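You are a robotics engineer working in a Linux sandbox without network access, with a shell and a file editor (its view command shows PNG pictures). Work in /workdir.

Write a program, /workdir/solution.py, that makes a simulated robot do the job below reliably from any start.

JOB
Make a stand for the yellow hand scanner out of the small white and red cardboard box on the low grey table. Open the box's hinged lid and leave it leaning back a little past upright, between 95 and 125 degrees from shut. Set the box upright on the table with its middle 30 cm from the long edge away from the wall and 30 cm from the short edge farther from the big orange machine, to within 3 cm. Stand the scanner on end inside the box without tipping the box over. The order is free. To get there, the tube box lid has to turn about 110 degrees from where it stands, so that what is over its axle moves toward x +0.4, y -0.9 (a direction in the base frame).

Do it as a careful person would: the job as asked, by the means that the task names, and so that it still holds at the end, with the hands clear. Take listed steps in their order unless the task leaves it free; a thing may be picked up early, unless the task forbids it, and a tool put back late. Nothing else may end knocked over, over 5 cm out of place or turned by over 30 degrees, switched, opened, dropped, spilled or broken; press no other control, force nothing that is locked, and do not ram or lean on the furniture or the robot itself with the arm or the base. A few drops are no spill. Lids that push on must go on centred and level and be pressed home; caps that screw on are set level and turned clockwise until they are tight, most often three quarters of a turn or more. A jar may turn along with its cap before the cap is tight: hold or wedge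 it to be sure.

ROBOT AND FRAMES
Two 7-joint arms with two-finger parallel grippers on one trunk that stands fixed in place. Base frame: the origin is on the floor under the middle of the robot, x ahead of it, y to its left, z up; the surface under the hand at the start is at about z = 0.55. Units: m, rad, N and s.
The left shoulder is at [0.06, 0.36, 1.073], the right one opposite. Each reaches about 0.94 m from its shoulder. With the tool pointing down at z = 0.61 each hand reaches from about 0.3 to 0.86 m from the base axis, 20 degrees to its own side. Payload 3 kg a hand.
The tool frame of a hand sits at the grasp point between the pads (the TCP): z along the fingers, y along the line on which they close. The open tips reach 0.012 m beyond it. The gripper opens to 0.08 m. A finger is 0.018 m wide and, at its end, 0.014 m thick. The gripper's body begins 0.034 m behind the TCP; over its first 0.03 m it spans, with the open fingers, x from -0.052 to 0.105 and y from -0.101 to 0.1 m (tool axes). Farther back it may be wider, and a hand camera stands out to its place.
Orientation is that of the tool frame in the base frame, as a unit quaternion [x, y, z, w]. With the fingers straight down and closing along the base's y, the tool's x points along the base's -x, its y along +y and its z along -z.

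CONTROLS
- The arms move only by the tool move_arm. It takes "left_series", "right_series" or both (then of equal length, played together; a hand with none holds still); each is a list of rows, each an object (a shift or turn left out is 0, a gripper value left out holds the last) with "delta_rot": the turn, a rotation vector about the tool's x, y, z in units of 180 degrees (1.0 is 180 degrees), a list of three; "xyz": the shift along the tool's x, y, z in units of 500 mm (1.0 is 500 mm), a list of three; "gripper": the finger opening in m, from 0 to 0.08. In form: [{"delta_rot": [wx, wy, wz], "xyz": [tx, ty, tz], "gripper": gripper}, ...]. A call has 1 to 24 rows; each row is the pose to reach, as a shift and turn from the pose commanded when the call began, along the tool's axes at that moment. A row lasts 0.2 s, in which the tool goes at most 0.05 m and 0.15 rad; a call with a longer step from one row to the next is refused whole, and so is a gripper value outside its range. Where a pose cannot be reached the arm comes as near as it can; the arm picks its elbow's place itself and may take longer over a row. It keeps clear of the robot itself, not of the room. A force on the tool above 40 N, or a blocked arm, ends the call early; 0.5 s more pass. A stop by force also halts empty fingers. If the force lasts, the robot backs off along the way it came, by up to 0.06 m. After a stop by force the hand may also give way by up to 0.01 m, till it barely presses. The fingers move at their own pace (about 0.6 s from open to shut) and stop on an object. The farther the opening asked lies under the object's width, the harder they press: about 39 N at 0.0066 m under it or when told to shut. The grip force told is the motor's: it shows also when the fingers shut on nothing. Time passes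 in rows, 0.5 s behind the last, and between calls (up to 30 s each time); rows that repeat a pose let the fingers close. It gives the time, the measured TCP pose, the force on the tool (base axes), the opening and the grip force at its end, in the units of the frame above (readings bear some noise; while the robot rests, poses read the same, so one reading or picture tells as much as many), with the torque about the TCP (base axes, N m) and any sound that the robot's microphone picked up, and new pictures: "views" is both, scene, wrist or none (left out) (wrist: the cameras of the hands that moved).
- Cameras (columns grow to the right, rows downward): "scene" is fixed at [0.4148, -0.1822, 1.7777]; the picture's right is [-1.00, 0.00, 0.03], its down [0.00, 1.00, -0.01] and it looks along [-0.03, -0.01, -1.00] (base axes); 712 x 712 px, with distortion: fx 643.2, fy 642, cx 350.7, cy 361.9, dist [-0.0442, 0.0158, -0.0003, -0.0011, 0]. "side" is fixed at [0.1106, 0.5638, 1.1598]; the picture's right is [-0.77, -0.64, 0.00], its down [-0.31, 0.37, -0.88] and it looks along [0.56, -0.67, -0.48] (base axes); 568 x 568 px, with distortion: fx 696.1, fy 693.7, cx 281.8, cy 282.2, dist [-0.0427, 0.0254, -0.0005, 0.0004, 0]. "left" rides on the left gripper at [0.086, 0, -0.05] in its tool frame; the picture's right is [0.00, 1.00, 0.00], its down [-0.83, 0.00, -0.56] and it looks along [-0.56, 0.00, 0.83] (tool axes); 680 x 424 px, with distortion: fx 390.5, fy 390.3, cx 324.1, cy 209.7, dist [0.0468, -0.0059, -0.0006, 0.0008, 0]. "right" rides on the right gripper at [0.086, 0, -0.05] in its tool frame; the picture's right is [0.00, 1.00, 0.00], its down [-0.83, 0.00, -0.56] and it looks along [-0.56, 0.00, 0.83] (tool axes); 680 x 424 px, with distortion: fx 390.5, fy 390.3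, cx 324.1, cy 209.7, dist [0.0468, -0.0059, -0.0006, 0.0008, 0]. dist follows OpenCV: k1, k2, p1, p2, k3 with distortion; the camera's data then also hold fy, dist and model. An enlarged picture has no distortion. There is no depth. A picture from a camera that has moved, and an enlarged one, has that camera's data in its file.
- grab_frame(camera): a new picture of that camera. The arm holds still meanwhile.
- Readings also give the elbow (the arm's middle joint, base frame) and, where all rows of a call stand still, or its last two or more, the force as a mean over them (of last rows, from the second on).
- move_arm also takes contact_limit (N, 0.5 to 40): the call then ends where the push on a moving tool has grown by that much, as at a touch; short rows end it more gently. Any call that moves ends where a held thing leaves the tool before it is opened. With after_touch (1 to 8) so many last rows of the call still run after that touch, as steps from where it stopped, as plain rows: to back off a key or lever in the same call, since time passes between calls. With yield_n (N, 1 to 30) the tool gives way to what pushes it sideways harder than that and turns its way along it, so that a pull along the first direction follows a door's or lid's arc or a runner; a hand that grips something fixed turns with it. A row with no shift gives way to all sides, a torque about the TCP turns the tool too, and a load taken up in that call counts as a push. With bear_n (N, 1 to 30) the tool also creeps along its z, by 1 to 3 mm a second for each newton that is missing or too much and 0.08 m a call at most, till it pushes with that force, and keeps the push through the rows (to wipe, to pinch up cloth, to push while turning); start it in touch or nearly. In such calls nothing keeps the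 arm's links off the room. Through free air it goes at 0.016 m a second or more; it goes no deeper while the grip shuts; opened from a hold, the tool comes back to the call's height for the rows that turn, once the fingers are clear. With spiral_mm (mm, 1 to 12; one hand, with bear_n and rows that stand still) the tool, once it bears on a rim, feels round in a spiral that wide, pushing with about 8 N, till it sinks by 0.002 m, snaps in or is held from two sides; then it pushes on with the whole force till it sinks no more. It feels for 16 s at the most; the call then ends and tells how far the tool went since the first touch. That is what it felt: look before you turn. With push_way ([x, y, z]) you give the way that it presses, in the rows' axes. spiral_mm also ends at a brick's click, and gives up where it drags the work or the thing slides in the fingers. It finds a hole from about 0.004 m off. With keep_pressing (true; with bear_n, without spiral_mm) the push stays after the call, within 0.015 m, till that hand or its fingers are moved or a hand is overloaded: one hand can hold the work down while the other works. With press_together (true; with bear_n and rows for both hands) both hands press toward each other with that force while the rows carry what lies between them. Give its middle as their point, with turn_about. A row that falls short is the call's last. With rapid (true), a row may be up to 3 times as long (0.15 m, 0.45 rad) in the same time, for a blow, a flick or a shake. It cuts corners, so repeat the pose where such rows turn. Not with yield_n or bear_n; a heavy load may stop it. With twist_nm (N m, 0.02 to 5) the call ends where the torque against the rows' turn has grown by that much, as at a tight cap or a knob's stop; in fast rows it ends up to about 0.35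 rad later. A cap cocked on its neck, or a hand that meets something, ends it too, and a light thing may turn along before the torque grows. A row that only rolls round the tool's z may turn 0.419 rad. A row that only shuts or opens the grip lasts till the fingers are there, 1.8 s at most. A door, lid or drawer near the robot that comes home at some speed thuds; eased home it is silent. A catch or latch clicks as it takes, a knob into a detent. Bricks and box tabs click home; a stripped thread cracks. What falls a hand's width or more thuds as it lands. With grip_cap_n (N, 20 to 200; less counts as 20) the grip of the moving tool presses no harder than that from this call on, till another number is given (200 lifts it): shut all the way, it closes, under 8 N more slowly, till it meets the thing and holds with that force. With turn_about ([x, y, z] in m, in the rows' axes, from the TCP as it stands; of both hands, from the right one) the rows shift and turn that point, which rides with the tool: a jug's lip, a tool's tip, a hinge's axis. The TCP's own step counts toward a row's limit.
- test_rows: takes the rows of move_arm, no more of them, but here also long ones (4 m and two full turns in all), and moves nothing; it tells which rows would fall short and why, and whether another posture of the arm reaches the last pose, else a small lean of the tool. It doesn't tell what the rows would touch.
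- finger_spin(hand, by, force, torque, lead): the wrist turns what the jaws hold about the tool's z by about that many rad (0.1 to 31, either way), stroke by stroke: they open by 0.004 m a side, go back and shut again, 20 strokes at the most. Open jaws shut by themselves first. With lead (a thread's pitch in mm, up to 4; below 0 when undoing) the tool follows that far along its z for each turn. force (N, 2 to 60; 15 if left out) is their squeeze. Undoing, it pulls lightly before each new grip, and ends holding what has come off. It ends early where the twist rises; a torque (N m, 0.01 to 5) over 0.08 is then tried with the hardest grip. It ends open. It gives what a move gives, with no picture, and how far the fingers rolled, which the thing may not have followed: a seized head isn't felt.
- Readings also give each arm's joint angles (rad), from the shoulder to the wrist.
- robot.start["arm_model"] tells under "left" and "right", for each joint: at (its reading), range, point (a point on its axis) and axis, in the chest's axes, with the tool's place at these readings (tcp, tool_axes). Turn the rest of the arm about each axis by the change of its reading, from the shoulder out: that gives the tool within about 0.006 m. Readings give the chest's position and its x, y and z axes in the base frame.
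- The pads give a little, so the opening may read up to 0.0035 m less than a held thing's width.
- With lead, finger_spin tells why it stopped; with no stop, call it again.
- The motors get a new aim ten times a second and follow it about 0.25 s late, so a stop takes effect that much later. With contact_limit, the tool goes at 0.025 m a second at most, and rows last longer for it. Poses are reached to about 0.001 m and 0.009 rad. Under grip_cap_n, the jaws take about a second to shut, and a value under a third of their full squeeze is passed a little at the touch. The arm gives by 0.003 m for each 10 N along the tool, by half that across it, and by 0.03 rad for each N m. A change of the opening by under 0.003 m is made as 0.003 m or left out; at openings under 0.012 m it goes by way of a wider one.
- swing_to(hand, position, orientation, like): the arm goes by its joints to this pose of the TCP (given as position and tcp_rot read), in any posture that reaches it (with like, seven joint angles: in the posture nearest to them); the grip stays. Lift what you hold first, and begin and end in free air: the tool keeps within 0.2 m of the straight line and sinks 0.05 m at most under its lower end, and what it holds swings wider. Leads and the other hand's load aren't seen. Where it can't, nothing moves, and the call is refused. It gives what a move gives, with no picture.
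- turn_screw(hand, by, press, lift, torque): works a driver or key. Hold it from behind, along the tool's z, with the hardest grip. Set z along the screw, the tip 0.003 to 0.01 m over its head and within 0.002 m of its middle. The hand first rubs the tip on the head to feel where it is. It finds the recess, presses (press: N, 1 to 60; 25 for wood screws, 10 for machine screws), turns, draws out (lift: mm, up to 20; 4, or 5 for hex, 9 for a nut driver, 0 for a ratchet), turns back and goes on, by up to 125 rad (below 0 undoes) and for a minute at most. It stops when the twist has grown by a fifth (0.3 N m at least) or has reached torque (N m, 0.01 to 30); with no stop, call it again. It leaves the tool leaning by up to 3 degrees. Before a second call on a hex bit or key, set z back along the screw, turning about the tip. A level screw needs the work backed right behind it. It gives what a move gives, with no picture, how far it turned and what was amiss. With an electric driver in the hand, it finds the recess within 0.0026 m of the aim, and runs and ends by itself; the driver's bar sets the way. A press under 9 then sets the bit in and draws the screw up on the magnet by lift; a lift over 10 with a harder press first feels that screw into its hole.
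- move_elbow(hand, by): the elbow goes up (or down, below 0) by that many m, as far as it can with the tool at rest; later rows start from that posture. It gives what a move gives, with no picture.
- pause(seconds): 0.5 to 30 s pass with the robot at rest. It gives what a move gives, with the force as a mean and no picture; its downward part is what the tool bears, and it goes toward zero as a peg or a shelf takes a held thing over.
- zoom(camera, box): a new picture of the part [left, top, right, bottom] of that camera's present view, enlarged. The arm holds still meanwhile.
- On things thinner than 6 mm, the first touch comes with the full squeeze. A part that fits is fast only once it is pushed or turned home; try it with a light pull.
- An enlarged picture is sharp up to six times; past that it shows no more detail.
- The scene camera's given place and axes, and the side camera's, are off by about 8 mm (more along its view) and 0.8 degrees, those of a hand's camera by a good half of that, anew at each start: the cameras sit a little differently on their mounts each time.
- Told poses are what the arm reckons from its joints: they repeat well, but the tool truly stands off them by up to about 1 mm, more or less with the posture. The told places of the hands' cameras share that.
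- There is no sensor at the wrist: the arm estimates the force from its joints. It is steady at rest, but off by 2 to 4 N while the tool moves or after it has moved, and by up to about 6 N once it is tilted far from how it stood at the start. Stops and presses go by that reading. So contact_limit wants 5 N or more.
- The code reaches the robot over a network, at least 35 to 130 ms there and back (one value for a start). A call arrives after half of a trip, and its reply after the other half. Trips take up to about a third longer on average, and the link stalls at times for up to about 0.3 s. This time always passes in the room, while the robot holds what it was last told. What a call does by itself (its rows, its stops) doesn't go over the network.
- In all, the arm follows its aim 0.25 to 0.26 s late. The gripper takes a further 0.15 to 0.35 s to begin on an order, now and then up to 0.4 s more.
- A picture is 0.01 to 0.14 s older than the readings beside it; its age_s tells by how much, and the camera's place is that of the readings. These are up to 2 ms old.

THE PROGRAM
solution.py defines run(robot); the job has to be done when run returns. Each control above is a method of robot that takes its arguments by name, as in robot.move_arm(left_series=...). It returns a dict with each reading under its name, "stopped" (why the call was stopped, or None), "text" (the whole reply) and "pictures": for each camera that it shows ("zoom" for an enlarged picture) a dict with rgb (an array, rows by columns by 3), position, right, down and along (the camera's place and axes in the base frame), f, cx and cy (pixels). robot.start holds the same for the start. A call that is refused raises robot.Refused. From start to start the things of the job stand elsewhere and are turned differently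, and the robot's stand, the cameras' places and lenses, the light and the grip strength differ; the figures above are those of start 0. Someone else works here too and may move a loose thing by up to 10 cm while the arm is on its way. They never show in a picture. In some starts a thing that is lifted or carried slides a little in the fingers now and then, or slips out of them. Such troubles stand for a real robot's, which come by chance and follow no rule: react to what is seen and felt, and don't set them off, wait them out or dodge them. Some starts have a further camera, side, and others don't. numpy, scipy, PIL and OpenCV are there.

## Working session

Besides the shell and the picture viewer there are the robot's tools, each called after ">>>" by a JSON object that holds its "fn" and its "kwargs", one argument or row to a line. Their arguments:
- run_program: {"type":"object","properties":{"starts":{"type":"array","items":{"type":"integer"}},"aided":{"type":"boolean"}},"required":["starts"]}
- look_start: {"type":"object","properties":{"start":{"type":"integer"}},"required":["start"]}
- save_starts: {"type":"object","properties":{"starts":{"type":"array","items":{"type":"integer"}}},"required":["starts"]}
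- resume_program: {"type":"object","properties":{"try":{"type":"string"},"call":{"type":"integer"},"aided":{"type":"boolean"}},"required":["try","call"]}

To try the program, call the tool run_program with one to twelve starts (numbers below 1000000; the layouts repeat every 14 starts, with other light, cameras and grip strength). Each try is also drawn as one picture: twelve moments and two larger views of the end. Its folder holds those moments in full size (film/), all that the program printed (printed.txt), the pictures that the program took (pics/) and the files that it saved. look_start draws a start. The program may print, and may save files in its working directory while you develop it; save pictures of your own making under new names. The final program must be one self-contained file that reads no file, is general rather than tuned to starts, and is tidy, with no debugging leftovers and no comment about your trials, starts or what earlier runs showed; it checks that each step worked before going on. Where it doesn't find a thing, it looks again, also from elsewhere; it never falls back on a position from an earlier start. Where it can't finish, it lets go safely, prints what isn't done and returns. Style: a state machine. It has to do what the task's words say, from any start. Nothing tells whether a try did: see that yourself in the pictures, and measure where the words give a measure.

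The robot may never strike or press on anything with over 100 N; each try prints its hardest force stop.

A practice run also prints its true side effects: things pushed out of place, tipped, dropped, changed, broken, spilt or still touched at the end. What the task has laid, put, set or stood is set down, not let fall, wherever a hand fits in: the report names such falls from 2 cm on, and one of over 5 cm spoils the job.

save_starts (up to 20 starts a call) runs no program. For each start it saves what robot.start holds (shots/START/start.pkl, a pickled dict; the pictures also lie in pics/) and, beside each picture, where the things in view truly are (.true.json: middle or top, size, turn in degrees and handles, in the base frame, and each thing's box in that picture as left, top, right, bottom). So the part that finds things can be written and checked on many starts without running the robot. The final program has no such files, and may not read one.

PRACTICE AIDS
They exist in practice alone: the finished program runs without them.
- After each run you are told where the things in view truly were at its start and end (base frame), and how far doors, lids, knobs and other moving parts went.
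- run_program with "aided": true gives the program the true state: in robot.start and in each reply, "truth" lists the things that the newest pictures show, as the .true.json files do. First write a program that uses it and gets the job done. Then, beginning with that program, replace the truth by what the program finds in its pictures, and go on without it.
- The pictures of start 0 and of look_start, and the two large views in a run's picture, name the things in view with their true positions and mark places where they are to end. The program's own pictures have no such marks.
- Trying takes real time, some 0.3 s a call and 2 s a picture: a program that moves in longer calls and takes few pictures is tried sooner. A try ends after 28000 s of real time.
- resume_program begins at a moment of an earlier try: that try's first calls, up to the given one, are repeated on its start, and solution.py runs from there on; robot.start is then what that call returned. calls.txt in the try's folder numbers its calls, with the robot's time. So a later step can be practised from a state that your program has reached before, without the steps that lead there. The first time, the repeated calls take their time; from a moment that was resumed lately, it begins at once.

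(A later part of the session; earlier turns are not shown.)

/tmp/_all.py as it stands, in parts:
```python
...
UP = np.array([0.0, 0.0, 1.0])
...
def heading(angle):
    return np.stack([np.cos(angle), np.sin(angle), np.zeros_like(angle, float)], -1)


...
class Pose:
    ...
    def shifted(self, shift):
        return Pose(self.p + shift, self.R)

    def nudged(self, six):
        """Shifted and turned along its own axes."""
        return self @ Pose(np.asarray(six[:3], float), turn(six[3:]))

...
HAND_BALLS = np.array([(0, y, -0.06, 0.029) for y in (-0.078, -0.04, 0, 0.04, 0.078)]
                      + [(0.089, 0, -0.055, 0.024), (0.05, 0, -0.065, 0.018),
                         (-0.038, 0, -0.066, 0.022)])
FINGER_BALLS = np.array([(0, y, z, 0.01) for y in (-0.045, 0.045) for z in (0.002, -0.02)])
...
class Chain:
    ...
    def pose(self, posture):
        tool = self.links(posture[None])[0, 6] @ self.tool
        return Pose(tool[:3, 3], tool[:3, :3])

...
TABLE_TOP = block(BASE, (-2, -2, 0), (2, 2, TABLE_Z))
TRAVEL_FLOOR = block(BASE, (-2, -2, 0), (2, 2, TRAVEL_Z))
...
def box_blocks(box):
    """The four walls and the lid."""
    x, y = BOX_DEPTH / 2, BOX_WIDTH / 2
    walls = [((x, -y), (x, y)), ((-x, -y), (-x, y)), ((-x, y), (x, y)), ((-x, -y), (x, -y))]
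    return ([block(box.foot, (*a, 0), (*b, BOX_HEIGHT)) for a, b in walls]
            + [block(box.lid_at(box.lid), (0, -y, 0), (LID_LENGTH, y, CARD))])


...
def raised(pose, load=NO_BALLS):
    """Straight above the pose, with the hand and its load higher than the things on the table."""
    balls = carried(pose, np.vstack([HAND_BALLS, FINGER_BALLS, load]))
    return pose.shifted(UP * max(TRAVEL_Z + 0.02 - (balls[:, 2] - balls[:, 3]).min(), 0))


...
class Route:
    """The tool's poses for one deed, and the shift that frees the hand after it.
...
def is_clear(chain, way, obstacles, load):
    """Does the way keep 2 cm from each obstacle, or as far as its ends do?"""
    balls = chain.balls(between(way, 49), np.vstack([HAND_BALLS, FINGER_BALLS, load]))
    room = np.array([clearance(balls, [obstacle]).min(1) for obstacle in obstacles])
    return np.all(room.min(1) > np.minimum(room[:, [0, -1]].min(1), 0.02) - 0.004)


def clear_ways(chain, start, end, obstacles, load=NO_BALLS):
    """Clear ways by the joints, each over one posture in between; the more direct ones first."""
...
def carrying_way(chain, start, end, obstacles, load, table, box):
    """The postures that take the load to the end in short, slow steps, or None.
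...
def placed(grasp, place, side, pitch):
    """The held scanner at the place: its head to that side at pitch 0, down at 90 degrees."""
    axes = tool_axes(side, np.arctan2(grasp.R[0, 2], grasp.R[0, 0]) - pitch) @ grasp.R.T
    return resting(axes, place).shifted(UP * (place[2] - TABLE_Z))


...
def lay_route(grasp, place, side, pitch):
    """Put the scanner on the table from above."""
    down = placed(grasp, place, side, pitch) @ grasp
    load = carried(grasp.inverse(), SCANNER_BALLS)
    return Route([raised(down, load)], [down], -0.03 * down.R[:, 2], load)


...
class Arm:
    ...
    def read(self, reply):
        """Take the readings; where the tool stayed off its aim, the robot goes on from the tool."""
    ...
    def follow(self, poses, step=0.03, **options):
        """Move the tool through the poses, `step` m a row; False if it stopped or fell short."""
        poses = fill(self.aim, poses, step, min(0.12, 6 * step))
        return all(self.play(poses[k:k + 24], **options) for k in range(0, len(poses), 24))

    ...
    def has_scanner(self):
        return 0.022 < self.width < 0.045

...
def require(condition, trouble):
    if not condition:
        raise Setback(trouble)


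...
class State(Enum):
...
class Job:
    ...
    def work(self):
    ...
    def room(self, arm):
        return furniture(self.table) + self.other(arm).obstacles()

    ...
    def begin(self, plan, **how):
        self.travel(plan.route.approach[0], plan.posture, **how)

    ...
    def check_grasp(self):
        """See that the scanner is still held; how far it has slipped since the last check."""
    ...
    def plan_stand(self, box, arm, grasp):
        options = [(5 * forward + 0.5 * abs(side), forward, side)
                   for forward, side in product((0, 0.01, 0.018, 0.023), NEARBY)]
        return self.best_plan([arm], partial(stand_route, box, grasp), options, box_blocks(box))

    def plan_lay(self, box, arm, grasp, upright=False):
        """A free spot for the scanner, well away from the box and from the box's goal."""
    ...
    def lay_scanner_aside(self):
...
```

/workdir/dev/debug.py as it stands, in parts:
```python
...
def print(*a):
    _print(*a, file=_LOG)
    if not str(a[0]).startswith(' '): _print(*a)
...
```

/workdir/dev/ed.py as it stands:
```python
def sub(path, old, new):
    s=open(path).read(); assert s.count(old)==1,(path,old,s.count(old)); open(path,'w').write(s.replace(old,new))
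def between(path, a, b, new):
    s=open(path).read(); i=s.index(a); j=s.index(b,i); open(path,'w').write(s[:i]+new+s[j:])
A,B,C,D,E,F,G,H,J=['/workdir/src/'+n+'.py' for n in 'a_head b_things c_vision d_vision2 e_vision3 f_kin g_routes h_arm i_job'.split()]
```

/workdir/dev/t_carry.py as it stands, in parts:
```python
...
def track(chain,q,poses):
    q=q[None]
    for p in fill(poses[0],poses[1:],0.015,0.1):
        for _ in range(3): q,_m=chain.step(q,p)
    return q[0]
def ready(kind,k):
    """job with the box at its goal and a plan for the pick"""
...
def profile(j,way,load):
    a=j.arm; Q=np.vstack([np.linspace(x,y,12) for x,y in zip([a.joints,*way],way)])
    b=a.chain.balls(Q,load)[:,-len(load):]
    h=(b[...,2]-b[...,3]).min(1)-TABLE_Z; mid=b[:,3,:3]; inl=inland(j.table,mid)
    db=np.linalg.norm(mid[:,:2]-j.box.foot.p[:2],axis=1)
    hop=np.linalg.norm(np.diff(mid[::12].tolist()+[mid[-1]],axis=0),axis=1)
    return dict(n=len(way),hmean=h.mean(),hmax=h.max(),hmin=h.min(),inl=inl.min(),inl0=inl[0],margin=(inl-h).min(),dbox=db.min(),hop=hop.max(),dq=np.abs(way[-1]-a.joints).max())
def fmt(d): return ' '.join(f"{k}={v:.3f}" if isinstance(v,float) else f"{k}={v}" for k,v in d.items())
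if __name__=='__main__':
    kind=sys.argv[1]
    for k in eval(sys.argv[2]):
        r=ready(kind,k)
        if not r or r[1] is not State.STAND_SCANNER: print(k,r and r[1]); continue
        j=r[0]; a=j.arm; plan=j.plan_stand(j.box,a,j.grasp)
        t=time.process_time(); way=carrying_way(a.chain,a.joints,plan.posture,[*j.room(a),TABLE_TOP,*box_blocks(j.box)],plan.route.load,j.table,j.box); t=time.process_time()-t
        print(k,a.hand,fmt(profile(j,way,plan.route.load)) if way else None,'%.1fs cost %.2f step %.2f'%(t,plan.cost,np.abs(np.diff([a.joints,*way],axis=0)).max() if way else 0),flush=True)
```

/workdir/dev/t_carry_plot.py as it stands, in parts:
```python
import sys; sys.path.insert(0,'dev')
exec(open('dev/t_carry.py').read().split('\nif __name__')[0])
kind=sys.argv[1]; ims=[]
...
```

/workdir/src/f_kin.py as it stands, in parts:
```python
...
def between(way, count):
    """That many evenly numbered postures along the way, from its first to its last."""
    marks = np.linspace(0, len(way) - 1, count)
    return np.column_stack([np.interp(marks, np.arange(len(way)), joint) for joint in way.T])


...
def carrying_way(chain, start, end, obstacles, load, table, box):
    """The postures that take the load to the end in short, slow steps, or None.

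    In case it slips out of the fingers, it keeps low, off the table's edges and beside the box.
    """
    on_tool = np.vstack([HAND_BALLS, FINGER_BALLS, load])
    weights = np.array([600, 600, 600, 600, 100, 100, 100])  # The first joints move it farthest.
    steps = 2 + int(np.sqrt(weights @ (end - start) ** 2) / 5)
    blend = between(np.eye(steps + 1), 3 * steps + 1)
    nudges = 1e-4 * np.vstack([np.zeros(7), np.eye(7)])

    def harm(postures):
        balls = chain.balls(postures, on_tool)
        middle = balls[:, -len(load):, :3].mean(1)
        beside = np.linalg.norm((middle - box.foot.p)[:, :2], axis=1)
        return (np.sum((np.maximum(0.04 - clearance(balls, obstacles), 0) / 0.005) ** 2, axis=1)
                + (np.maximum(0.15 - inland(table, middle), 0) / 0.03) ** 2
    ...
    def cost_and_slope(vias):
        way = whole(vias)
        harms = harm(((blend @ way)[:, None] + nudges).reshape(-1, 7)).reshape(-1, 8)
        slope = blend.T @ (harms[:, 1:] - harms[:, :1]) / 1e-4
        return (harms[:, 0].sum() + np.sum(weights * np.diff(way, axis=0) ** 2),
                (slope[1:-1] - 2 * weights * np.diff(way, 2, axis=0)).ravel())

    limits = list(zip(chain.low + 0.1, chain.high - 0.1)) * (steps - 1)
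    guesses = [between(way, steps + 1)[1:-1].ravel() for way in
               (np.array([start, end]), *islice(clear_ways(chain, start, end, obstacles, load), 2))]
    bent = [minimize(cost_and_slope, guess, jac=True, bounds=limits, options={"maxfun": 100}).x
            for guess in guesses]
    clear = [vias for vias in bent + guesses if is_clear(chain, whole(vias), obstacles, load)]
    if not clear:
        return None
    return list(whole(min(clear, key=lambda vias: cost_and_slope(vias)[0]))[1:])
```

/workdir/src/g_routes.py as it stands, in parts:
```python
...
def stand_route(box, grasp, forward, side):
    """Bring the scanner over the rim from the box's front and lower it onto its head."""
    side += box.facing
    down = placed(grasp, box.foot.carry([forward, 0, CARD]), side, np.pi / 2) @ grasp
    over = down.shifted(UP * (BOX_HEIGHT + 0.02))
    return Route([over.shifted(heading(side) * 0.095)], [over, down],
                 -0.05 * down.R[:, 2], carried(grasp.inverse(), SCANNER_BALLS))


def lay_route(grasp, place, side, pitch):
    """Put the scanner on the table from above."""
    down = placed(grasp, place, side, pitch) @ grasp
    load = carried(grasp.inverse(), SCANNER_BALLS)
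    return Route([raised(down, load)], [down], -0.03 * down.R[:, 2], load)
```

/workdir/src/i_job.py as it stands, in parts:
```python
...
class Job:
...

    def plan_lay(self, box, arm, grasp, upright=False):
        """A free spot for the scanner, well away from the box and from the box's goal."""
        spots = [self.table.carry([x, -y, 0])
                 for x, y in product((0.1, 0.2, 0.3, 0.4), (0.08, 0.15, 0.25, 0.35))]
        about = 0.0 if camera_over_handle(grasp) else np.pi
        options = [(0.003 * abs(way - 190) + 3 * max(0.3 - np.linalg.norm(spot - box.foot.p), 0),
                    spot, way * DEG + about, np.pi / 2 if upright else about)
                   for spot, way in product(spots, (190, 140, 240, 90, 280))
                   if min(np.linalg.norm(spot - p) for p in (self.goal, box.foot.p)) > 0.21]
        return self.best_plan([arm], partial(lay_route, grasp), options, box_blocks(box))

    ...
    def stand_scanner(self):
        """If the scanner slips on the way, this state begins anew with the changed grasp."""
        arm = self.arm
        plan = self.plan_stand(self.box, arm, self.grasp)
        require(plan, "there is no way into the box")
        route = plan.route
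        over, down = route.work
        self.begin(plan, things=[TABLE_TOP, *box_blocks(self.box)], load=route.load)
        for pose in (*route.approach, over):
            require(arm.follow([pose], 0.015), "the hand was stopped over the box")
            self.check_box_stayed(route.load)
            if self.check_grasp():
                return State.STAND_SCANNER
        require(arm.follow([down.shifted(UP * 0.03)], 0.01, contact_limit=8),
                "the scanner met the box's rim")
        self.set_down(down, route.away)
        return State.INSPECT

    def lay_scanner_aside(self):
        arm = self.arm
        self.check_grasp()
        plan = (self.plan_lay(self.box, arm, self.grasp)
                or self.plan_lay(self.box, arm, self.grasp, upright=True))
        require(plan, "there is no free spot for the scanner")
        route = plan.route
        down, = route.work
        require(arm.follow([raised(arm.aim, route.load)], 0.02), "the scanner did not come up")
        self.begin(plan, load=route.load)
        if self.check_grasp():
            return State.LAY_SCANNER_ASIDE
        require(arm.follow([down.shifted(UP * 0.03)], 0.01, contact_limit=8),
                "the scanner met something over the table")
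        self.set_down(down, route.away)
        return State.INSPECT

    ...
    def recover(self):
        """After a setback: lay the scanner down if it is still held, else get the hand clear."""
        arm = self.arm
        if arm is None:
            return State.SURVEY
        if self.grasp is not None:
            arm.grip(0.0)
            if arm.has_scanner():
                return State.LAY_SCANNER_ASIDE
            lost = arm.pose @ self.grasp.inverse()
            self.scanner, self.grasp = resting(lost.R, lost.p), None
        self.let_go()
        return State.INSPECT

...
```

```bash
cd /workdir && python3 - <<'EOF'
import sys; sys.path.insert(0,'dev')
from ed import *
sub(F,"** 2) / 5)","** 2) / 6)")
s=open('dev/t_carry.py').read(); i=s.index("if __name__=='__main__':\n    kind")
s=s[:i]+'''if __name__=='__main__':
    kind=sys.argv[1]
    for k in eval(sys.argv[2]):
        r=ready(kind,k)
        if not r: print(k,'no pick'); continue
        j=r[0]; a=j.arm
        def go(tag,plan,things):
            if not plan: print(k,tag,'NO PLAN'); return
            t=time.process_time(); way=carrying_way(a.chain,a.joints,plan.posture,[*j.room(a),*things],plan.route.load,j.table,j.box); t=time.process_time()-t
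            print(k,tag,a.hand,fmt(profile(j,way,plan.route.load)) if way else 'NO WAY','%.1fs cost %.2f step %.2f'%(t,plan.cost,np.abs(np.diff([a.joints,*way],axis=0)).max() if way else 0),flush=True)
        def lay():
            plan=j.plan_lay(j.box,a,j.grasp) or j.plan_lay(j.box,a,j.grasp,True)
            if plan: a.joints=track(a.chain,a.joints,[a.pose,raised(a.pose,plan.route.load)])
            go('lay',plan,[TRAVEL_FLOOR])
        if r[1] is State.STAND_SCANNER:
            plan=j.plan_stand(j.box,a,j.grasp); go('stand',plan,[TABLE_TOP,*box_blocks(j.box)])
            if kind=='plain':
                a.joints=track(a.chain,plan.posture,plan.route.approach+plan.route.work[:1]); a.pose=a.chain.pose(a.joints)
                j.grasp=j.grasp.nudged([0,0,0,0,np.random.default_rng(k).uniform(-.2,.2),0]).shifted([-0.008,0,0])
                go('again',j.plan_stand(j.box,a,j.grasp),[TABLE_TOP,*box_blocks(j.box)])
                lay()
        else: lay()
'''
open('dev/t_carry.py','w').write(s)
EOF
export OMP_NUM_THREADS=1; (python3 dev/t_carry.py plain 'range(14)' > /tmp/c1.txt; python3 dev/t_carry.py shift 'range(28)' > /tmp/c2.txt) & python3 dev/t_carry.py drop 'range(42)' > /tmp/c3.txt; wait; grep -v stand /tmp/c1.txt; echo; cat /tmp/c2.txt; echo; cat /tmp/c3.txt
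```

```text
0 again left n=2 hmean=0.128 hmax=0.146 hmin=0.107 inl=0.200 inl0=0.299 margin=0.055 dbox=0.005 hop=0.149 dq=0.138 0.4s cost 0.12 step 0.13
0 lay left n=7 hmean=0.260 hmax=0.279 hmin=0.241 inl=0.056 inl0=0.299 margin=-0.185 dbox=0.005 hop=0.166 dq=2.456 2.5s cost 0.17 step 0.57
1 again left n=2 hmean=0.114 hmax=0.117 hmin=0.106 inl=0.207 inl0=0.291 margin=0.092 dbox=0.010 hop=0.060 dq=0.156 0.4s cost 0.15 step 0.09
1 lay left n=8 hmean=0.260 hmax=0.279 hmin=0.241 inl=0.056 inl0=0.291 margin=-0.185 dbox=0.010 hop=0.166 dq=2.558 2.5s cost 0.17 step 0.59
2 again left n=2 hmean=0.131 hmax=0.153 hmin=0.107 inl=0.195 inl0=0.282 margin=0.081 dbox=0.018 hop=0.081 dq=0.244 0.5s cost 0.34 step 0.13
2 lay left n=8 hmean=0.260 hmax=0.279 hmin=0.241 inl=0.056 inl0=0.282 margin=-0.185 dbox=0.017 hop=0.168 dq=2.589 2.3s cost 0.17 step 0.62
3 again left n=3 hmean=0.124 hmax=0.131 hmin=0.108 inl=0.189 inl0=0.277 margin=0.070 dbox=0.024 hop=0.070 dq=0.250 0.8s cost 0.39 step 0.09
3 lay left n=8 hmean=0.259 hmax=0.278 hmin=0.241 inl=0.056 inl0=0.277 margin=-0.185 dbox=0.024 hop=0.119 dq=2.831 2.3s cost 0.18 step 0.57
4 again left n=3 hmean=0.100 hmax=0.143 hmin=0.049 inl=0.161 inl0=0.299 margin=0.054 dbox=0.005 hop=0.138 dq=0.173 0.6s cost 0.14 step 0.11
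4 lay left n=7 hmean=0.260 hmax=0.278 hmin=0.241 inl=0.056 inl0=0.299 margin=-0.185 dbox=0.005 hop=0.169 dq=2.690 2.1s cost 0.20 step 0.59
5 again left n=2 hmean=0.127 hmax=0.145 hmin=0.107 inl=0.193 inl0=0.299 margin=0.048 dbox=0.008 hop=0.153 dq=0.150 0.3s cost 0.10 step 0.11
5 lay left n=6 hmean=0.260 hmax=0.278 hmin=0.241 inl=0.056 inl0=0.299 margin=-0.185 dbox=0.010 hop=0.166 dq=2.376 1.8s cost 0.16 step 0.58
6 again right n=3 hmean=0.104 hmax=0.146 hmin=0.057 inl=0.238 inl0=0.297 margin=0.092 dbox=0.009 hop=0.147 dq=0.192 0.9s cost 0.37 step 0.16
6 lay right n=9 hmean=0.259 hmax=0.282 hmin=0.241 inl=0.108 inl0=0.297 margin=-0.133 dbox=0.009 hop=0.179 dq=1.883 3.0s cost 0.71 step 0.45
7 again left n=3 hmean=0.102 hmax=0.148 hmin=0.051 inl=0.144 inl0=0.286 margin=0.050 dbox=0.014 hop=0.148 dq=0.208 0.7s cost 0.53 step 0.16
7 lay left n=9 hmean=0.259 hmax=0.278 hmin=0.241 inl=0.056 inl0=0.286 margin=-0.185 dbox=0.014 hop=0.172 dq=3.194 2.8s cost 0.21 step 0.66
8 again left n=2 hmean=0.113 hmax=0.115 hmin=0.107 inl=0.207 inl0=0.294 margin=0.092 dbox=0.006 hop=0.056 dq=0.173 0.6s cost 0.18 step 0.10
8 lay left n=7 hmean=0.260 hmax=0.279 hmin=0.241 inl=0.056 inl0=0.294 margin=-0.185 dbox=0.006 hop=0.169 dq=2.397 2.4s cost 0.16 step 0.58
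9 again right n=3 hmean=0.104 hmax=0.146 hmin=0.058 inl=0.234 inl0=0.298 margin=0.089 dbox=0.006 hop=0.149 dq=0.166 0.8s cost 0.37 step 0.16
9 lay right n=11 hmean=0.260 hmax=0.280 hmin=0.241 inl=0.077 inl0=0.298 margin=-0.164 dbox=0.006 hop=0.181 dq=2.266 3.8s cost 0.59 step 0.45
10 again left n=3 hmean=0.099 hmax=0.144 hmin=0.043 inl=0.161 inl0=0.297 margin=0.038 dbox=0.010 hop=0.167 dq=0.205 0.7s cost 0.10 step 0.13
10 lay left n=6 hmean=0.260 hmax=0.278 hmin=0.241 inl=0.056 inl0=0.297 margin=-0.185 dbox=0.015 hop=0.164 dq=2.471 2.2s cost 0.17 step 0.58
11 again NO PLAN
11 lay left n=8 hmean=0.260 hmax=0.279 hmin=0.241 inl=0.088 inl0=0.270 margin=-0.153 dbox=0.030 hop=0.113 dq=3.293 2.8s cost 0.40 step 0.58
12 again left n=3 hmean=0.114 hmax=0.117 hmin=0.107 inl=0.205 inl0=0.292 margin=0.090 dbox=0.008 hop=0.040 dq=0.273 1.1s cost 0.17 step 0.10
12 lay left n=7 hmean=0.260 hmax=0.280 hmin=0.241 inl=0.056 inl0=0.292 margin=-0.185 dbox=0.008 hop=0.146 dq=2.429 2.5s cost 0.16 step 0.57
13 again right n=2 hmean=0.128 hmax=0.146 hmin=0.108 inl=0.248 inl0=0.298 margin=0.102 dbox=0.002 hop=0.144 dq=0.164 0.6s cost 0.33 step 0.16
13 lay right n=11 hmean=0.260 hmax=0.279 hmin=0.241 inl=0.056 inl0=0.298 margin=-0.185 dbox=0.002 hop=0.172 dq=2.799 3.7s cost 0.45 step 0.56

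0 stand left n=6 hmean=0.045 hmax=0.115 hmin=0.035 inl=0.149 inl0=0.176 margin=0.093 dbox=0.095 hop=0.110 dq=1.926 2.4s cost 0.20 step 0.37
1 stand left n=6 hmean=0.045 hmax=0.114 hmin=0.035 inl=0.049 inl0=0.049 margin=0.014 dbox=0.105 hop=0.096 dq=1.549 2.5s cost 0.25 step 0.35
2 stand left n=8 hmean=0.044 hmax=0.115 hmin=0.035 inl=0.127 inl0=0.167 margin=0.088 dbox=0.095 hop=0.099 dq=3.281 3.1s cost 0.31 step 0.47
3 lay right n=7 hmean=0.264 hmax=0.284 hmin=0.241 inl=0.056 inl0=0.095 margin=-0.185 dbox=0.159 hop=0.099 dq=1.206 2.6s cost 0.36 step 0.19
4 stand left n=9 hmean=0.044 hmax=0.114 hmin=0.035 inl=0.047 inl0=0.047 margin=0.012 dbox=0.113 hop=0.119 dq=3.156 3.5s cost 0.81 step 0.46
5 stand left n=7 hmean=0.044 hmax=0.115 hmin=0.035 inl=0.078 inl0=0.078 margin=0.043 dbox=0.113 hop=0.108 dq=2.245 2.8s cost 0.96 step 0.40
6 stand right n=10 hmean=0.042 hmax=0.115 hmin=0.035 inl=0.143 inl0=0.184 margin=0.105 dbox=0.105 hop=0.110 dq=2.112 3.8s cost 0.52 step 0.29
7 lay left n=5 hmean=0.265 hmax=0.281 hmin=0.241 inl=0.088 inl0=0.144 margin=-0.153 dbox=0.146 hop=0.073 dq=1.809 1.6s cost 0.27 step 0.37
8 stand left n=8 hmean=0.044 hmax=0.115 hmin=0.035 inl=0.123 inl0=0.123 margin=0.074 dbox=0.113 hop=0.117 dq=3.219 3.1s cost 0.69 step 0.47
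9 stand right n=10 hmean=0.043 hmax=0.114 hmin=0.035 inl=0.059 inl0=0.059 margin=0.024 dbox=0.113 hop=0.128 dq=3.158 4.1s cost 0.72 step 0.34
10 stand left n=7 hmean=0.044 hmax=0.114 hmin=0.035 inl=0.060 inl0=0.060 margin=0.025 dbox=0.095 hop=0.115 dq=3.126 2.6s cost 0.29 step 0.52
11 stand left n=9 hmean=0.043 hmax=0.114 hmin=0.038 inl=0.048 inl0=0.048 margin=0.008 dbox=0.113 hop=0.086 dq=1.828 3.5s cost 0.50 step 0.25
12 stand left n=7 hmean=0.044 hmax=0.114 hmin=0.035 inl=0.061 inl0=0.061 margin=0.026 dbox=0.095 hop=0.119 dq=2.382 2.9s cost 0.22 step 0.41
13 stand right n=10 hmean=0.043 hmax=0.114 hmin=0.035 inl=0.122 inl0=0.150 margin=0.085 dbox=0.113 hop=0.126 dq=3.874 3.7s cost 0.75 step 0.42
14 stand left n=7 hmean=0.045 hmax=0.114 hmin=0.035 inl=0.101 inl0=0.101 margin=0.066 dbox=0.095 hop=0.111 dq=3.363 2.5s cost 0.30 step 0.54
15 stand left n=6 hmean=0.045 hmax=0.114 hmin=0.035 inl=0.027 inl0=0.027 margin=-0.008 dbox=0.105 hop=0.106 dq=1.603 2.2s cost 0.25 step 0.35
16 stand left n=5 hmean=0.046 hmax=0.114 hmin=0.035 inl=0.040 inl0=0.040 margin=0.005 dbox=0.113 hop=0.105 dq=1.534 1.8s cost 0.48 step 0.39
17 stand left n=9 hmean=0.048 hmax=0.114 hmin=0.035 inl=0.018 inl0=0.018 margin=-0.017 dbox=0.095 hop=0.106 dq=2.031 3.7s cost 0.26 step 0.27
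18 stand left n=9 hmean=0.043 hmax=0.114 hmin=0.035 inl=0.100 inl0=0.100 margin=0.065 dbox=0.095 hop=0.101 dq=1.701 3.5s cost 0.27 step 0.27
19 stand left n=9 hmean=0.043 hmax=0.114 hmin=0.035 inl=0.070 inl0=0.070 margin=0.035 dbox=0.095 hop=0.103 dq=1.503 3.5s cost 0.23 step 0.20
20 stand right n=9 hmean=0.043 hmax=0.115 hmin=0.035 inl=0.068 inl0=0.068 margin=0.033 dbox=0.095 hop=0.113 dq=2.241 3.5s cost 0.46 step 0.34
21 lay left n=5 hmean=0.265 hmax=0.283 hmin=0.241 inl=0.088 inl0=0.147 margin=-0.153 dbox=0.154 hop=0.071 dq=2.190 1.9s cost 0.30 step 0.45
22 stand left n=7 hmean=0.044 hmax=0.114 hmin=0.035 inl=0.061 inl0=0.061 margin=0.026 dbox=0.095 hop=0.110 dq=2.620 2.8s cost 0.27 step 0.45
23 stand right n=11 hmean=0.042 hmax=0.115 hmin=0.035 inl=0.129 inl0=0.155 margin=0.091 dbox=0.105 hop=0.125 dq=3.399 4.2s cost 0.59 step 0.34
24 stand left n=7 hmean=0.044 hmax=0.114 hmin=0.035 inl=0.148 inl0=0.189 margin=0.093 dbox=0.095 hop=0.107 dq=2.616 2.7s cost 0.21 step 0.45
25 lay left n=5 hmean=0.264 hmax=0.281 hmin=0.241 inl=0.048 inl0=0.048 margin=-0.193 dbox=0.153 hop=0.105 dq=1.461 1.2s cost 0.38 step 0.32
26 stand left n=7 hmean=0.044 hmax=0.114 hmin=0.035 inl=0.080 inl0=0.080 margin=0.045 dbox=0.105 hop=0.113 dq=2.516 2.7s cost 0.46 step 0.42
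27 stand right n=10 hmean=0.043 hmax=0.114 hmin=0.035 inl=0.136 inl0=0.156 margin=0.097 dbox=0.095 hop=0.124 dq=2.751 3.8s cost 0.51 step 0.31

0 stand left n=8 hmean=0.043 hmax=0.115 hmin=0.035 inl=0.101 inl0=0.185 margin=0.060 dbox=0.095 hop=0.115 dq=3.545 3.0s cost 0.31 step 0.48
1 lay left n=6 hmean=0.257 hmax=0.263 hmin=0.241 inl=0.088 inl0=0.112 margin=-0.153 dbox=0.158 hop=0.080 dq=2.208 1.9s cost 0.29 step 0.38
2 stand left n=8 hmean=0.044 hmax=0.114 hmin=0.035 inl=0.055 inl0=0.055 margin=0.020 dbox=0.095 hop=0.104 dq=2.664 2.5s cost 0.28 step 0.42
3 stand left n=8 hmean=0.048 hmax=0.114 hmin=0.035 inl=0.069 inl0=0.069 margin=0.034 dbox=0.095 hop=0.107 dq=1.987 2.8s cost 0.27 step 0.27
4 stand left n=7 hmean=0.044 hmax=0.114 hmin=0.035 inl=0.136 inl0=0.143 margin=0.085 dbox=0.105 hop=0.108 dq=2.656 2.4s cost 0.64 step 0.46
5 lay left n=8 hmean=0.258 hmax=0.264 hmin=0.241 inl=0.056 inl0=0.138 margin=-0.185 dbox=0.144 hop=0.092 dq=1.975 2.3s cost 0.41 step 0.27
6 stand right n=8 hmean=0.045 hmax=0.115 hmin=0.035 inl=0.126 inl0=0.147 margin=0.074 dbox=0.105 hop=0.117 dq=2.516 2.5s cost 0.77 step 0.38
7 stand left n=9 hmean=0.043 hmax=0.114 hmin=0.035 inl=0.031 inl0=0.031 margin=-0.004 dbox=0.095 hop=0.117 dq=3.967 2.8s cost 0.50 step 0.48
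8 stand left n=7 hmean=0.045 hmax=0.115 hmin=0.037 inl=0.099 inl0=0.099 margin=0.056 dbox=0.118 hop=0.105 dq=1.978 2.5s cost 0.59 step 0.39
9 lay right n=8 hmean=0.258 hmax=0.265 hmin=0.241 inl=0.056 inl0=0.218 margin=-0.185 dbox=0.066 hop=0.166 dq=1.375 2.5s cost 0.22 step 0.23
10 stand left n=7 hmean=0.044 hmax=0.115 hmin=0.037 inl=0.050 inl0=0.050 margin=0.013 dbox=0.105 hop=0.106 dq=2.613 2.3s cost 0.42 step 0.44
11 stand left n=6 hmean=0.045 hmax=0.115 hmin=0.037 inl=0.108 inl0=0.108 margin=0.071 dbox=0.105 hop=0.095 dq=1.845 2.2s cost 0.31 step 0.39
12 stand left n=8 hmean=0.044 hmax=0.114 hmin=0.037 inl=0.134 inl0=0.134 margin=0.097 dbox=0.095 hop=0.108 dq=2.253 3.1s cost 0.22 step 0.35
13 stand right n=7 hmean=0.044 hmax=0.114 hmin=0.035 inl=0.104 inl0=0.221 margin=0.063 dbox=0.082 hop=0.118 dq=2.611 3.0s cost 0.43 step 0.42
14 stand left n=6 hmean=0.046 hmax=0.114 hmin=0.035 inl=0.078 inl0=0.078 margin=0.043 dbox=0.095 hop=0.108 dq=2.559 2.5s cost 0.27 step 0.47
15 stand left n=6 hmean=0.045 hmax=0.114 hmin=0.035 inl=0.035 inl0=0.035 margin=0.000 dbox=0.105 hop=0.140 dq=1.560 2.5s cost 0.24 step 0.35
16 stand left n=8 hmean=0.043 hmax=0.114 hmin=0.035 inl=0.131 inl0=0.138 margin=0.091 dbox=0.095 hop=0.108 dq=3.050 3.2s cost 0.30 step 0.47
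17 stand left n=10 hmean=0.042 hmax=0.115 hmin=0.035 inl=0.129 inl0=0.151 margin=0.090 dbox=0.095 hop=0.106 dq=2.021 4.2s cost 0.28 step 0.31
18 stand left n=7 hmean=0.043 hmax=0.115 hmin=0.035 inl=0.136 inl0=0.153 margin=0.085 dbox=0.105 hop=0.104 dq=3.105 3.4s cost 0.63 step 0.56
19 lay right n=10 hmean=0.262 hmax=0.283 hmin=0.241 inl=0.051 inl0=0.164 margin=-0.190 dbox=0.188 hop=0.122 dq=1.469 3.4s cost 0.32 step 0.21
20 stand right n=9 hmean=0.043 hmax=0.114 hmin=0.035 inl=0.137 inl0=0.137 margin=0.102 dbox=0.105 hop=0.113 dq=4.218 3.8s cost 0.58 step 0.52
21 stand left n=8 hmean=0.044 hmax=0.114 hmin=0.035 inl=0.140 inl0=0.155 margin=0.093 dbox=0.095 hop=0.105 dq=2.521 3.2s cost 0.32 step 0.38
22 stand left n=8 hmean=0.044 hmax=0.114 hmin=0.035 inl=0.128 inl0=0.183 margin=0.088 dbox=0.095 hop=0.111 dq=2.985 2.7s cost 0.28 step 0.43
23 no pick
24 stand left n=10 hmean=0.042 hmax=0.114 hmin=0.035 inl=0.128 inl0=0.157 margin=0.089 dbox=0.095 hop=0.104 dq=1.834 4.2s cost 0.23 step 0.30
25 stand left n=8 hmean=0.043 hmax=0.115 hmin=0.035 inl=0.110 inl0=0.110 margin=0.075 dbox=0.095 hop=0.105 dq=3.121 3.1s cost 0.31 step 0.48
26 stand left n=7 hmean=0.047 hmax=0.114 hmin=0.035 inl=0.112 inl0=0.117 margin=0.050 dbox=0.112 hop=0.113 dq=2.235 2.8s cost 1.05 step 0.41
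27 lay left n=10 hmean=0.258 hmax=0.263 hmin=0.241 inl=0.088 inl0=0.129 margin=-0.153 dbox=0.135 hop=0.080 dq=1.546 3.4s cost 0.34 step 0.23
28 stand left n=8 hmean=0.050 hmax=0.115 hmin=0.037 inl=0.098 inl0=0.107 margin=0.044 dbox=0.118 hop=0.102 dq=2.358 3.3s cost 0.88 step 0.35
29 stand left n=7 hmean=0.044 hmax=0.115 hmin=0.037 inl=0.137 inl0=0.145 margin=0.097 dbox=0.095 hop=0.114 dq=2.929 2.8s cost 0.22 step 0.47
30 stand left n=8 hmean=0.044 hmax=0.114 hmin=0.035 inl=0.124 inl0=0.124 margin=0.089 dbox=0.095 hop=0.099 dq=3.566 3.2s cost 0.31 step 0.51
31 stand left n=8 hmean=0.044 hmax=0.114 hmin=0.035 inl=0.128 inl0=0.187 margin=0.088 dbox=0.095 hop=0.117 dq=3.501 3.1s cost 0.31 step 0.50
32 stand left n=7 hmean=0.045 hmax=0.115 hmin=0.035 inl=0.129 inl0=0.213 margin=0.088 dbox=0.095 hop=0.115 dq=3.241 2.8s cost 0.30 step 0.51
33 stand left n=7 hmean=0.045 hmax=0.114 hmin=0.035 inl=0.061 inl0=0.061 margin=0.026 dbox=0.095 hop=0.118 dq=2.882 2.9s cost 0.26 step 0.47
34 lay right n=10 hmean=0.258 hmax=0.262 hmin=0.241 inl=0.056 inl0=0.101 margin=-0.185 dbox=0.160 hop=0.089 dq=1.606 3.4s cost 0.22 step 0.26
35 stand left n=6 hmean=0.045 hmax=0.115 hmin=0.035 inl=0.116 inl0=0.116 margin=0.081 dbox=0.105 hop=0.094 dq=1.925 2.8s cost 0.48 step 0.39
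36 no pick
37 stand right n=10 hmean=0.042 hmax=0.114 hmin=0.035 inl=0.123 inl0=0.159 margin=0.086 dbox=0.095 hop=0.129 dq=4.363 4.1s cost 0.55 step 0.48
38 stand left n=7 hmean=0.044 hmax=0.114 hmin=0.035 inl=0.086 inl0=0.086 margin=0.051 dbox=0.095 hop=0.114 dq=2.753 2.9s cost 0.27 step 0.45
39 stand left n=8 hmean=0.044 hmax=0.114 hmin=0.037 inl=0.081 inl0=0.081 margin=0.044 dbox=0.095 hop=0.097 dq=3.201 3.1s cost 0.31 step 0.46
40 lay left n=9 hmean=0.261 hmax=0.279 hmin=0.241 inl=0.077 inl0=0.160 margin=-0.164 dbox=0.140 hop=0.092 dq=2.745 3.1s cost 0.46 step 0.32
41 lay left n=8 hmean=0.258 hmax=0.264 hmin=0.241 inl=0.088 inl0=0.117 margin=-0.153 dbox=0.130 hop=0.085 dq=1.294 2.8s cost 0.29 step 0.19
```

```bash
cd /workdir && python3 - <<'EOF'
import sys; sys.path.insert(0,'dev')
from ed import *
sub(F,'''    on_tool = np.vstack([HAND_BALLS, FINGER_BALLS, load])
    weights = np.array([600, 600, 600, 600, 100, 100, 100])  # The first joints move it farthest.
    steps = 2 + int(np.sqrt(weights @ (end - start) ** 2) / 6)
''','''    direct = np.array([start, end])
    weights = np.array([600, 600, 600, 600, 100, 100, 100])  # The first joints move it farthest.
    length = np.sqrt(weights @ (end - start) ** 2)
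    if length < 9 and is_clear(chain, direct, obstacles, load):
        return [end]
    steps = 2 + int(length / 6)
    on_tool = np.vstack([HAND_BALLS, FINGER_BALLS, load])
''')
sub(F,'''    guesses = [between(way, steps + 1)[1:-1].ravel() for way in
               (np.array([start, end]), *islice(clear_ways(chain, start, end, obstacles, load), 2))]
''','''    guesses = [between(way, steps + 1)[1:-1].ravel()
               for way in (direct, *islice(clear_ways(chain, start, end, obstacles, load), 2))]
''')
sub(F,'"""That many evenly numbered postures along the way, from its first to its last."""','"""That many postures spread along the way, from its first to its last."""')
sub(G,"heading(side) * 0.095","heading(side) * (0.095 - forward)")
between(G,"def lay_route(","    down = placed(grasp, place, side, pitch) @ grasp\n    load",'''def lay_route(grasp, high, place, side, pitch):
    """Put the scanner on the table, from just over it or from high above."""
''')
sub(G,"    return Route([raised(down, load)], [down], -0.03 * down.R[:, 2], load)",
'''    over = raised(down, load) if high else down.shifted(UP * 0.04)
    return Route([over], [down], -0.03 * down.R[:, 2], load)''')
sub(J,"def plan_lay(self, box, arm, grasp, upright=False):","def plan_lay(self, box, arm, grasp, high=False, upright=False):")
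sub(J,"partial(lay_route, grasp), options","partial(lay_route, grasp, high), options")
between(J,"    def lay_scanner_aside(self):","        if self.check_grasp():\n            return State.LAY_SCANNER_ASIDE",'''    def lay_scanner_aside(self):
        """After a setback the box may stand elsewhere; the scanner then travels high over it."""
        arm, high = self.arm, self.after_pick is not State.LAY_SCANNER_ASIDE
        self.check_grasp()
        plan = (self.plan_lay(self.box, arm, self.grasp, high)
                or self.plan_lay(self.box, arm, self.grasp, high, upright=True))
        require(plan, "there is no free spot for the scanner")
        route = plan.route
        down, = route.work
        if high:
            require(arm.follow([raised(arm.aim, route.load)], 0.02), "the scanner did not come up")
        things = [TRAVEL_FLOOR] if high else [TABLE_TOP, *box_blocks(self.box)]
        self.begin(plan, things=things, load=route.load)
''')
sub(J,'''            if arm.has_scanner():
                return State.LAY_SCANNER_ASIDE
''','''            if arm.has_scanner():
                self.after_pick = None
                return State.LAY_SCANNER_ASIDE
''')
between('dev/t_carry.py',"        def lay():","        if r[1] is State.STAND",'''        def lay(high=False):
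            plan=j.plan_lay(j.box,a,j.grasp,high) or j.plan_lay(j.box,a,j.grasp,high,True)
            if plan and high: a.joints=track(a.chain,a.joints,[a.pose,raised(a.pose,plan.route.load)])
            go('lay',plan,[TRAVEL_FLOOR] if high else [TABLE_TOP,*box_blocks(j.box)])
''')
sub('dev/t_carry.py',"                lay()\n","                lay(True)\n")
sub('dev/t_carry.py',"        if r[1] is State.STAND_SCANNER:\n","        if r[1] is State.STAND_SCANNER:\n            if kind!='plain' and len(sys.argv)>3: continue\n")
EOF
export OMP_NUM_THREADS=1; (python3 dev/t_carry.py plain 'range(14)' > /tmp/c1.txt; python3 dev/t_carry.py shift 'range(56)' x > /tmp/c2.txt) & python3 dev/t_carry.py drop 'range(100)' x > /tmp/c3.txt; wait; grep -v " lay " /tmp/c1.txt; grep NO /tmp/c1.txt; echo; cat /tmp/c2.txt; echo; cat /tmp/c3.txt
```

```text
0 stand left n=6 hmean=0.045 hmax=0.114 hmin=0.035 inl=0.134 inl0=0.134 margin=0.093 dbox=0.095 hop=0.108 dq=2.494 2.3s cost 0.27 step 0.47
0 again left n=1 hmean=0.111 hmax=0.115 hmin=0.107 inl=0.208 inl0=0.299 margin=0.093 dbox=0.004 hop=0.100 dq=0.138 0.0s cost 0.12 step 0.14
1 stand left n=6 hmean=0.046 hmax=0.114 hmin=0.035 inl=0.060 inl0=0.060 margin=0.025 dbox=0.095 hop=0.103 dq=1.658 2.4s cost 0.25 step 0.36
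1 again left n=2 hmean=0.114 hmax=0.117 hmin=0.106 inl=0.216 inl0=0.291 margin=0.101 dbox=0.010 hop=0.055 dq=0.138 0.5s cost 0.14 step 0.08
2 stand left n=8 hmean=0.044 hmax=0.114 hmin=0.035 inl=0.076 inl0=0.076 margin=0.041 dbox=0.095 hop=0.100 dq=3.344 3.0s cost 0.38 step 0.49
2 again left n=2 hmean=0.118 hmax=0.126 hmin=0.107 inl=0.205 inl0=0.282 margin=0.091 dbox=0.018 hop=0.050 dq=0.235 0.5s cost 0.34 step 0.14
3 stand left n=9 hmean=0.055 hmax=0.115 hmin=0.035 inl=0.041 inl0=0.041 margin=0.006 dbox=0.095 hop=0.104 dq=2.170 3.7s cost 0.34 step 0.31
3 again left n=2 hmean=0.130 hmax=0.152 hmin=0.108 inl=0.185 inl0=0.277 margin=0.033 dbox=0.020 hop=0.170 dq=0.224 0.5s cost 0.39 step 0.39
4 stand left n=8 hmean=0.044 hmax=0.114 hmin=0.035 inl=0.067 inl0=0.067 margin=0.032 dbox=0.095 hop=0.106 dq=2.645 3.1s cost 0.37 step 0.42
4 again left n=3 hmean=0.100 hmax=0.143 hmin=0.049 inl=0.161 inl0=0.299 margin=0.054 dbox=0.005 hop=0.138 dq=0.173 0.8s cost 0.14 step 0.11
5 stand left n=9 hmean=0.043 hmax=0.114 hmin=0.035 inl=0.058 inl0=0.058 margin=0.023 dbox=0.095 hop=0.102 dq=1.354 3.5s cost 0.23 step 0.19
5 again left n=1 hmean=0.111 hmax=0.115 hmin=0.107 inl=0.206 inl0=0.299 margin=0.091 dbox=0.001 hop=0.105 dq=0.150 0.0s cost 0.10 step 0.15
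6 stand right n=10 hmean=0.043 hmax=0.115 hmin=0.035 inl=0.113 inl0=0.113 margin=0.078 dbox=0.095 hop=0.113 dq=2.223 3.8s cost 0.52 step 0.32
6 again right n=3 hmean=0.103 hmax=0.146 hmin=0.055 inl=0.237 inl0=0.297 margin=0.091 dbox=0.009 hop=0.148 dq=0.178 0.9s cost 0.37 step 0.17
7 stand left n=8 hmean=0.044 hmax=0.114 hmin=0.035 inl=0.093 inl0=0.093 margin=0.057 dbox=0.095 hop=0.113 dq=2.672 2.9s cost 0.82 step 0.41
7 again left n=3 hmean=0.101 hmax=0.148 hmin=0.047 inl=0.145 inl0=0.286 margin=0.051 dbox=0.014 hop=0.150 dq=0.176 0.7s cost 0.52 step 0.16
8 stand left n=7 hmean=0.044 hmax=0.114 hmin=0.035 inl=0.060 inl0=0.060 margin=0.025 dbox=0.095 hop=0.109 dq=2.494 2.6s cost 0.27 step 0.43
8 again left n=2 hmean=0.113 hmax=0.115 hmin=0.107 inl=0.207 inl0=0.294 margin=0.092 dbox=0.006 hop=0.056 dq=0.173 0.6s cost 0.18 step 0.10
9 stand right n=11 hmean=0.043 hmax=0.115 hmin=0.035 inl=0.082 inl0=0.082 margin=0.047 dbox=0.095 hop=0.123 dq=3.657 4.1s cost 0.75 step 0.37
9 again right n=2 hmean=0.128 hmax=0.147 hmin=0.108 inl=0.249 inl0=0.298 margin=0.102 dbox=0.006 hop=0.135 dq=0.155 0.5s cost 0.37 step 0.13
10 stand left n=7 hmean=0.045 hmax=0.114 hmin=0.035 inl=0.130 inl0=0.130 margin=0.091 dbox=0.095 hop=0.115 dq=3.054 2.6s cost 0.29 step 0.51
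10 again left n=1 hmean=0.111 hmax=0.114 hmin=0.108 inl=0.208 inl0=0.297 margin=0.093 dbox=0.004 hop=0.110 dq=0.205 0.0s cost 0.10 step 0.20
11 stand left n=7 hmean=0.044 hmax=0.114 hmin=0.035 inl=0.072 inl0=0.072 margin=0.037 dbox=0.095 hop=0.099 dq=2.156 2.7s cost 0.65 step 0.34
11 again NO PLAN
12 stand left n=6 hmean=0.045 hmax=0.114 hmin=0.035 inl=0.050 inl0=0.050 margin=0.015 dbox=0.095 hop=0.121 dq=2.210 2.6s cost 0.21 step 0.44
12 again left n=2 hmean=0.115 hmax=0.119 hmin=0.107 inl=0.214 inl0=0.292 margin=0.099 dbox=0.008 hop=0.056 dq=0.257 0.4s cost 0.17 step 0.14
13 stand right n=10 hmean=0.043 hmax=0.115 hmin=0.035 inl=0.134 inl0=0.157 margin=0.095 dbox=0.095 hop=0.127 dq=3.726 3.3s cost 0.60 step 0.42
13 again right n=2 hmean=0.128 hmax=0.146 hmin=0.108 inl=0.248 inl0=0.298 margin=0.102 dbox=0.002 hop=0.144 dq=0.163 0.9s cost 0.33 step 0.15
11 again NO PLAN

3 lay right n=7 hmean=0.049 hmax=0.055 hmin=0.035 inl=0.056 inl0=0.095 margin=0.021 dbox=0.203 hop=0.084 dq=1.655 2.8s cost 0.35 step 0.30
7 lay left n=5 hmean=0.049 hmax=0.066 hmin=0.035 inl=0.088 inl0=0.144 margin=0.053 dbox=0.170 hop=0.064 dq=1.840 2.1s cost 0.28 step 0.38
21 lay left n=6 hmean=0.049 hmax=0.063 hmin=0.035 inl=0.070 inl0=0.147 margin=0.029 dbox=0.154 hop=0.080 dq=2.310 2.3s cost 0.30 step 0.41
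25 lay left n=6 hmean=0.041 hmax=0.046 hmin=0.035 inl=0.048 inl0=0.048 margin=0.013 dbox=0.158 hop=0.084 dq=1.586 2.1s cost 0.38 step 0.35
39 lay left n=9 hmean=0.043 hmax=0.052 hmin=0.035 inl=0.023 inl0=0.023 margin=-0.012 dbox=0.158 hop=0.105 dq=2.308 3.3s cost 0.48 step 0.34
45 lay right n=5 hmean=0.040 hmax=0.046 hmin=0.035 inl=0.035 inl0=0.128 margin=0.000 dbox=0.173 hop=0.113 dq=0.662 2.0s cost 0.41 step 0.16
53 no pick

1 lay left n=6 hmean=0.042 hmax=0.048 hmin=0.035 inl=0.088 inl0=0.112 margin=0.051 dbox=0.161 hop=0.061 dq=2.272 2.4s cost 0.30 step 0.40
5 lay left n=7 hmean=0.042 hmax=0.058 hmin=0.035 inl=0.077 inl0=0.138 margin=0.042 dbox=0.164 hop=0.081 dq=1.438 2.6s cost 0.39 step 0.23
9 lay right n=7 hmean=0.075 hmax=0.202 hmin=0.035 inl=0.056 inl0=0.218 margin=-0.046 dbox=0.114 hop=0.311 dq=1.021 3.0s cost 0.15 step 0.29
19 lay right n=9 hmean=0.057 hmax=0.077 hmin=0.035 inl=0.056 inl0=0.164 margin=0.021 dbox=0.188 hop=0.076 dq=2.146 3.5s cost 0.32 step 0.27
23 no pick
27 lay left NO WAY 1.4s cost 0.33 step 0.00
34 lay right n=8 hmean=0.042 hmax=0.048 hmin=0.035 inl=0.056 inl0=0.101 margin=0.021 dbox=0.194 hop=0.093 dq=1.993 3.0s cost 0.21 step 0.27
36 no pick
40 lay left n=8 hmean=0.049 hmax=0.066 hmin=0.037 inl=0.078 inl0=0.160 margin=0.040 dbox=0.161 hop=0.109 dq=2.134 3.1s cost 0.45 step 0.30
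41 lay left NO WAY 1.4s cost 0.31 step 0.00
43 no pick
45 no pick
48 no pick
49 no pick
52 no pick
53 lay left n=4 hmean=0.035 hmax=0.038 hmin=0.034 inl=0.031 inl0=0.173 margin=-0.007 dbox=0.177 hop=0.087 dq=0.618 1.7s cost 0.24 step 0.19
54 no pick
58 no pick
67 lay left n=5 hmean=0.040 hmax=0.042 hmin=0.035 inl=0.080 inl0=0.136 margin=0.040 dbox=0.164 hop=0.065 dq=1.894 1.9s cost 0.29 step 0.39
68 no pick
70 lay right n=8 hmean=0.039 hmax=0.042 hmin=0.035 inl=0.056 inl0=0.142 margin=0.021 dbox=0.184 hop=0.086 dq=1.137 3.1s cost 0.23 step 0.20
71 lay left n=6 hmean=0.039 hmax=0.042 hmin=0.035 inl=0.088 inl0=0.145 margin=0.053 dbox=0.168 hop=0.051 dq=2.630 2.2s cost 0.32 step 0.45
72 lay left n=9 hmean=0.039 hmax=0.042 hmin=0.035 inl=0.056 inl0=0.151 margin=0.021 dbox=0.179 hop=0.078 dq=1.918 3.6s cost 0.15 step 0.26
73 no pick
76 no pick
80 no pick
81 lay right n=9 hmean=0.041 hmax=0.053 hmin=0.035 inl=0.056 inl0=0.103 margin=0.021 dbox=0.156 hop=0.171 dq=1.857 3.4s cost 0.28 step 0.26
84 lay right n=8 hmean=0.048 hmax=0.063 hmin=0.037 inl=0.056 inl0=0.112 margin=0.019 dbox=0.208 hop=0.077 dq=1.094 3.0s cost 0.31 step 0.21
85 lay left n=9 hmean=0.040 hmax=0.047 hmin=0.037 inl=0.056 inl0=0.178 margin=0.019 dbox=0.126 hop=0.095 dq=1.613 3.9s cost 0.23 step 0.34
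88 no pick
91 no pick
93 no pick
95 no pick
```

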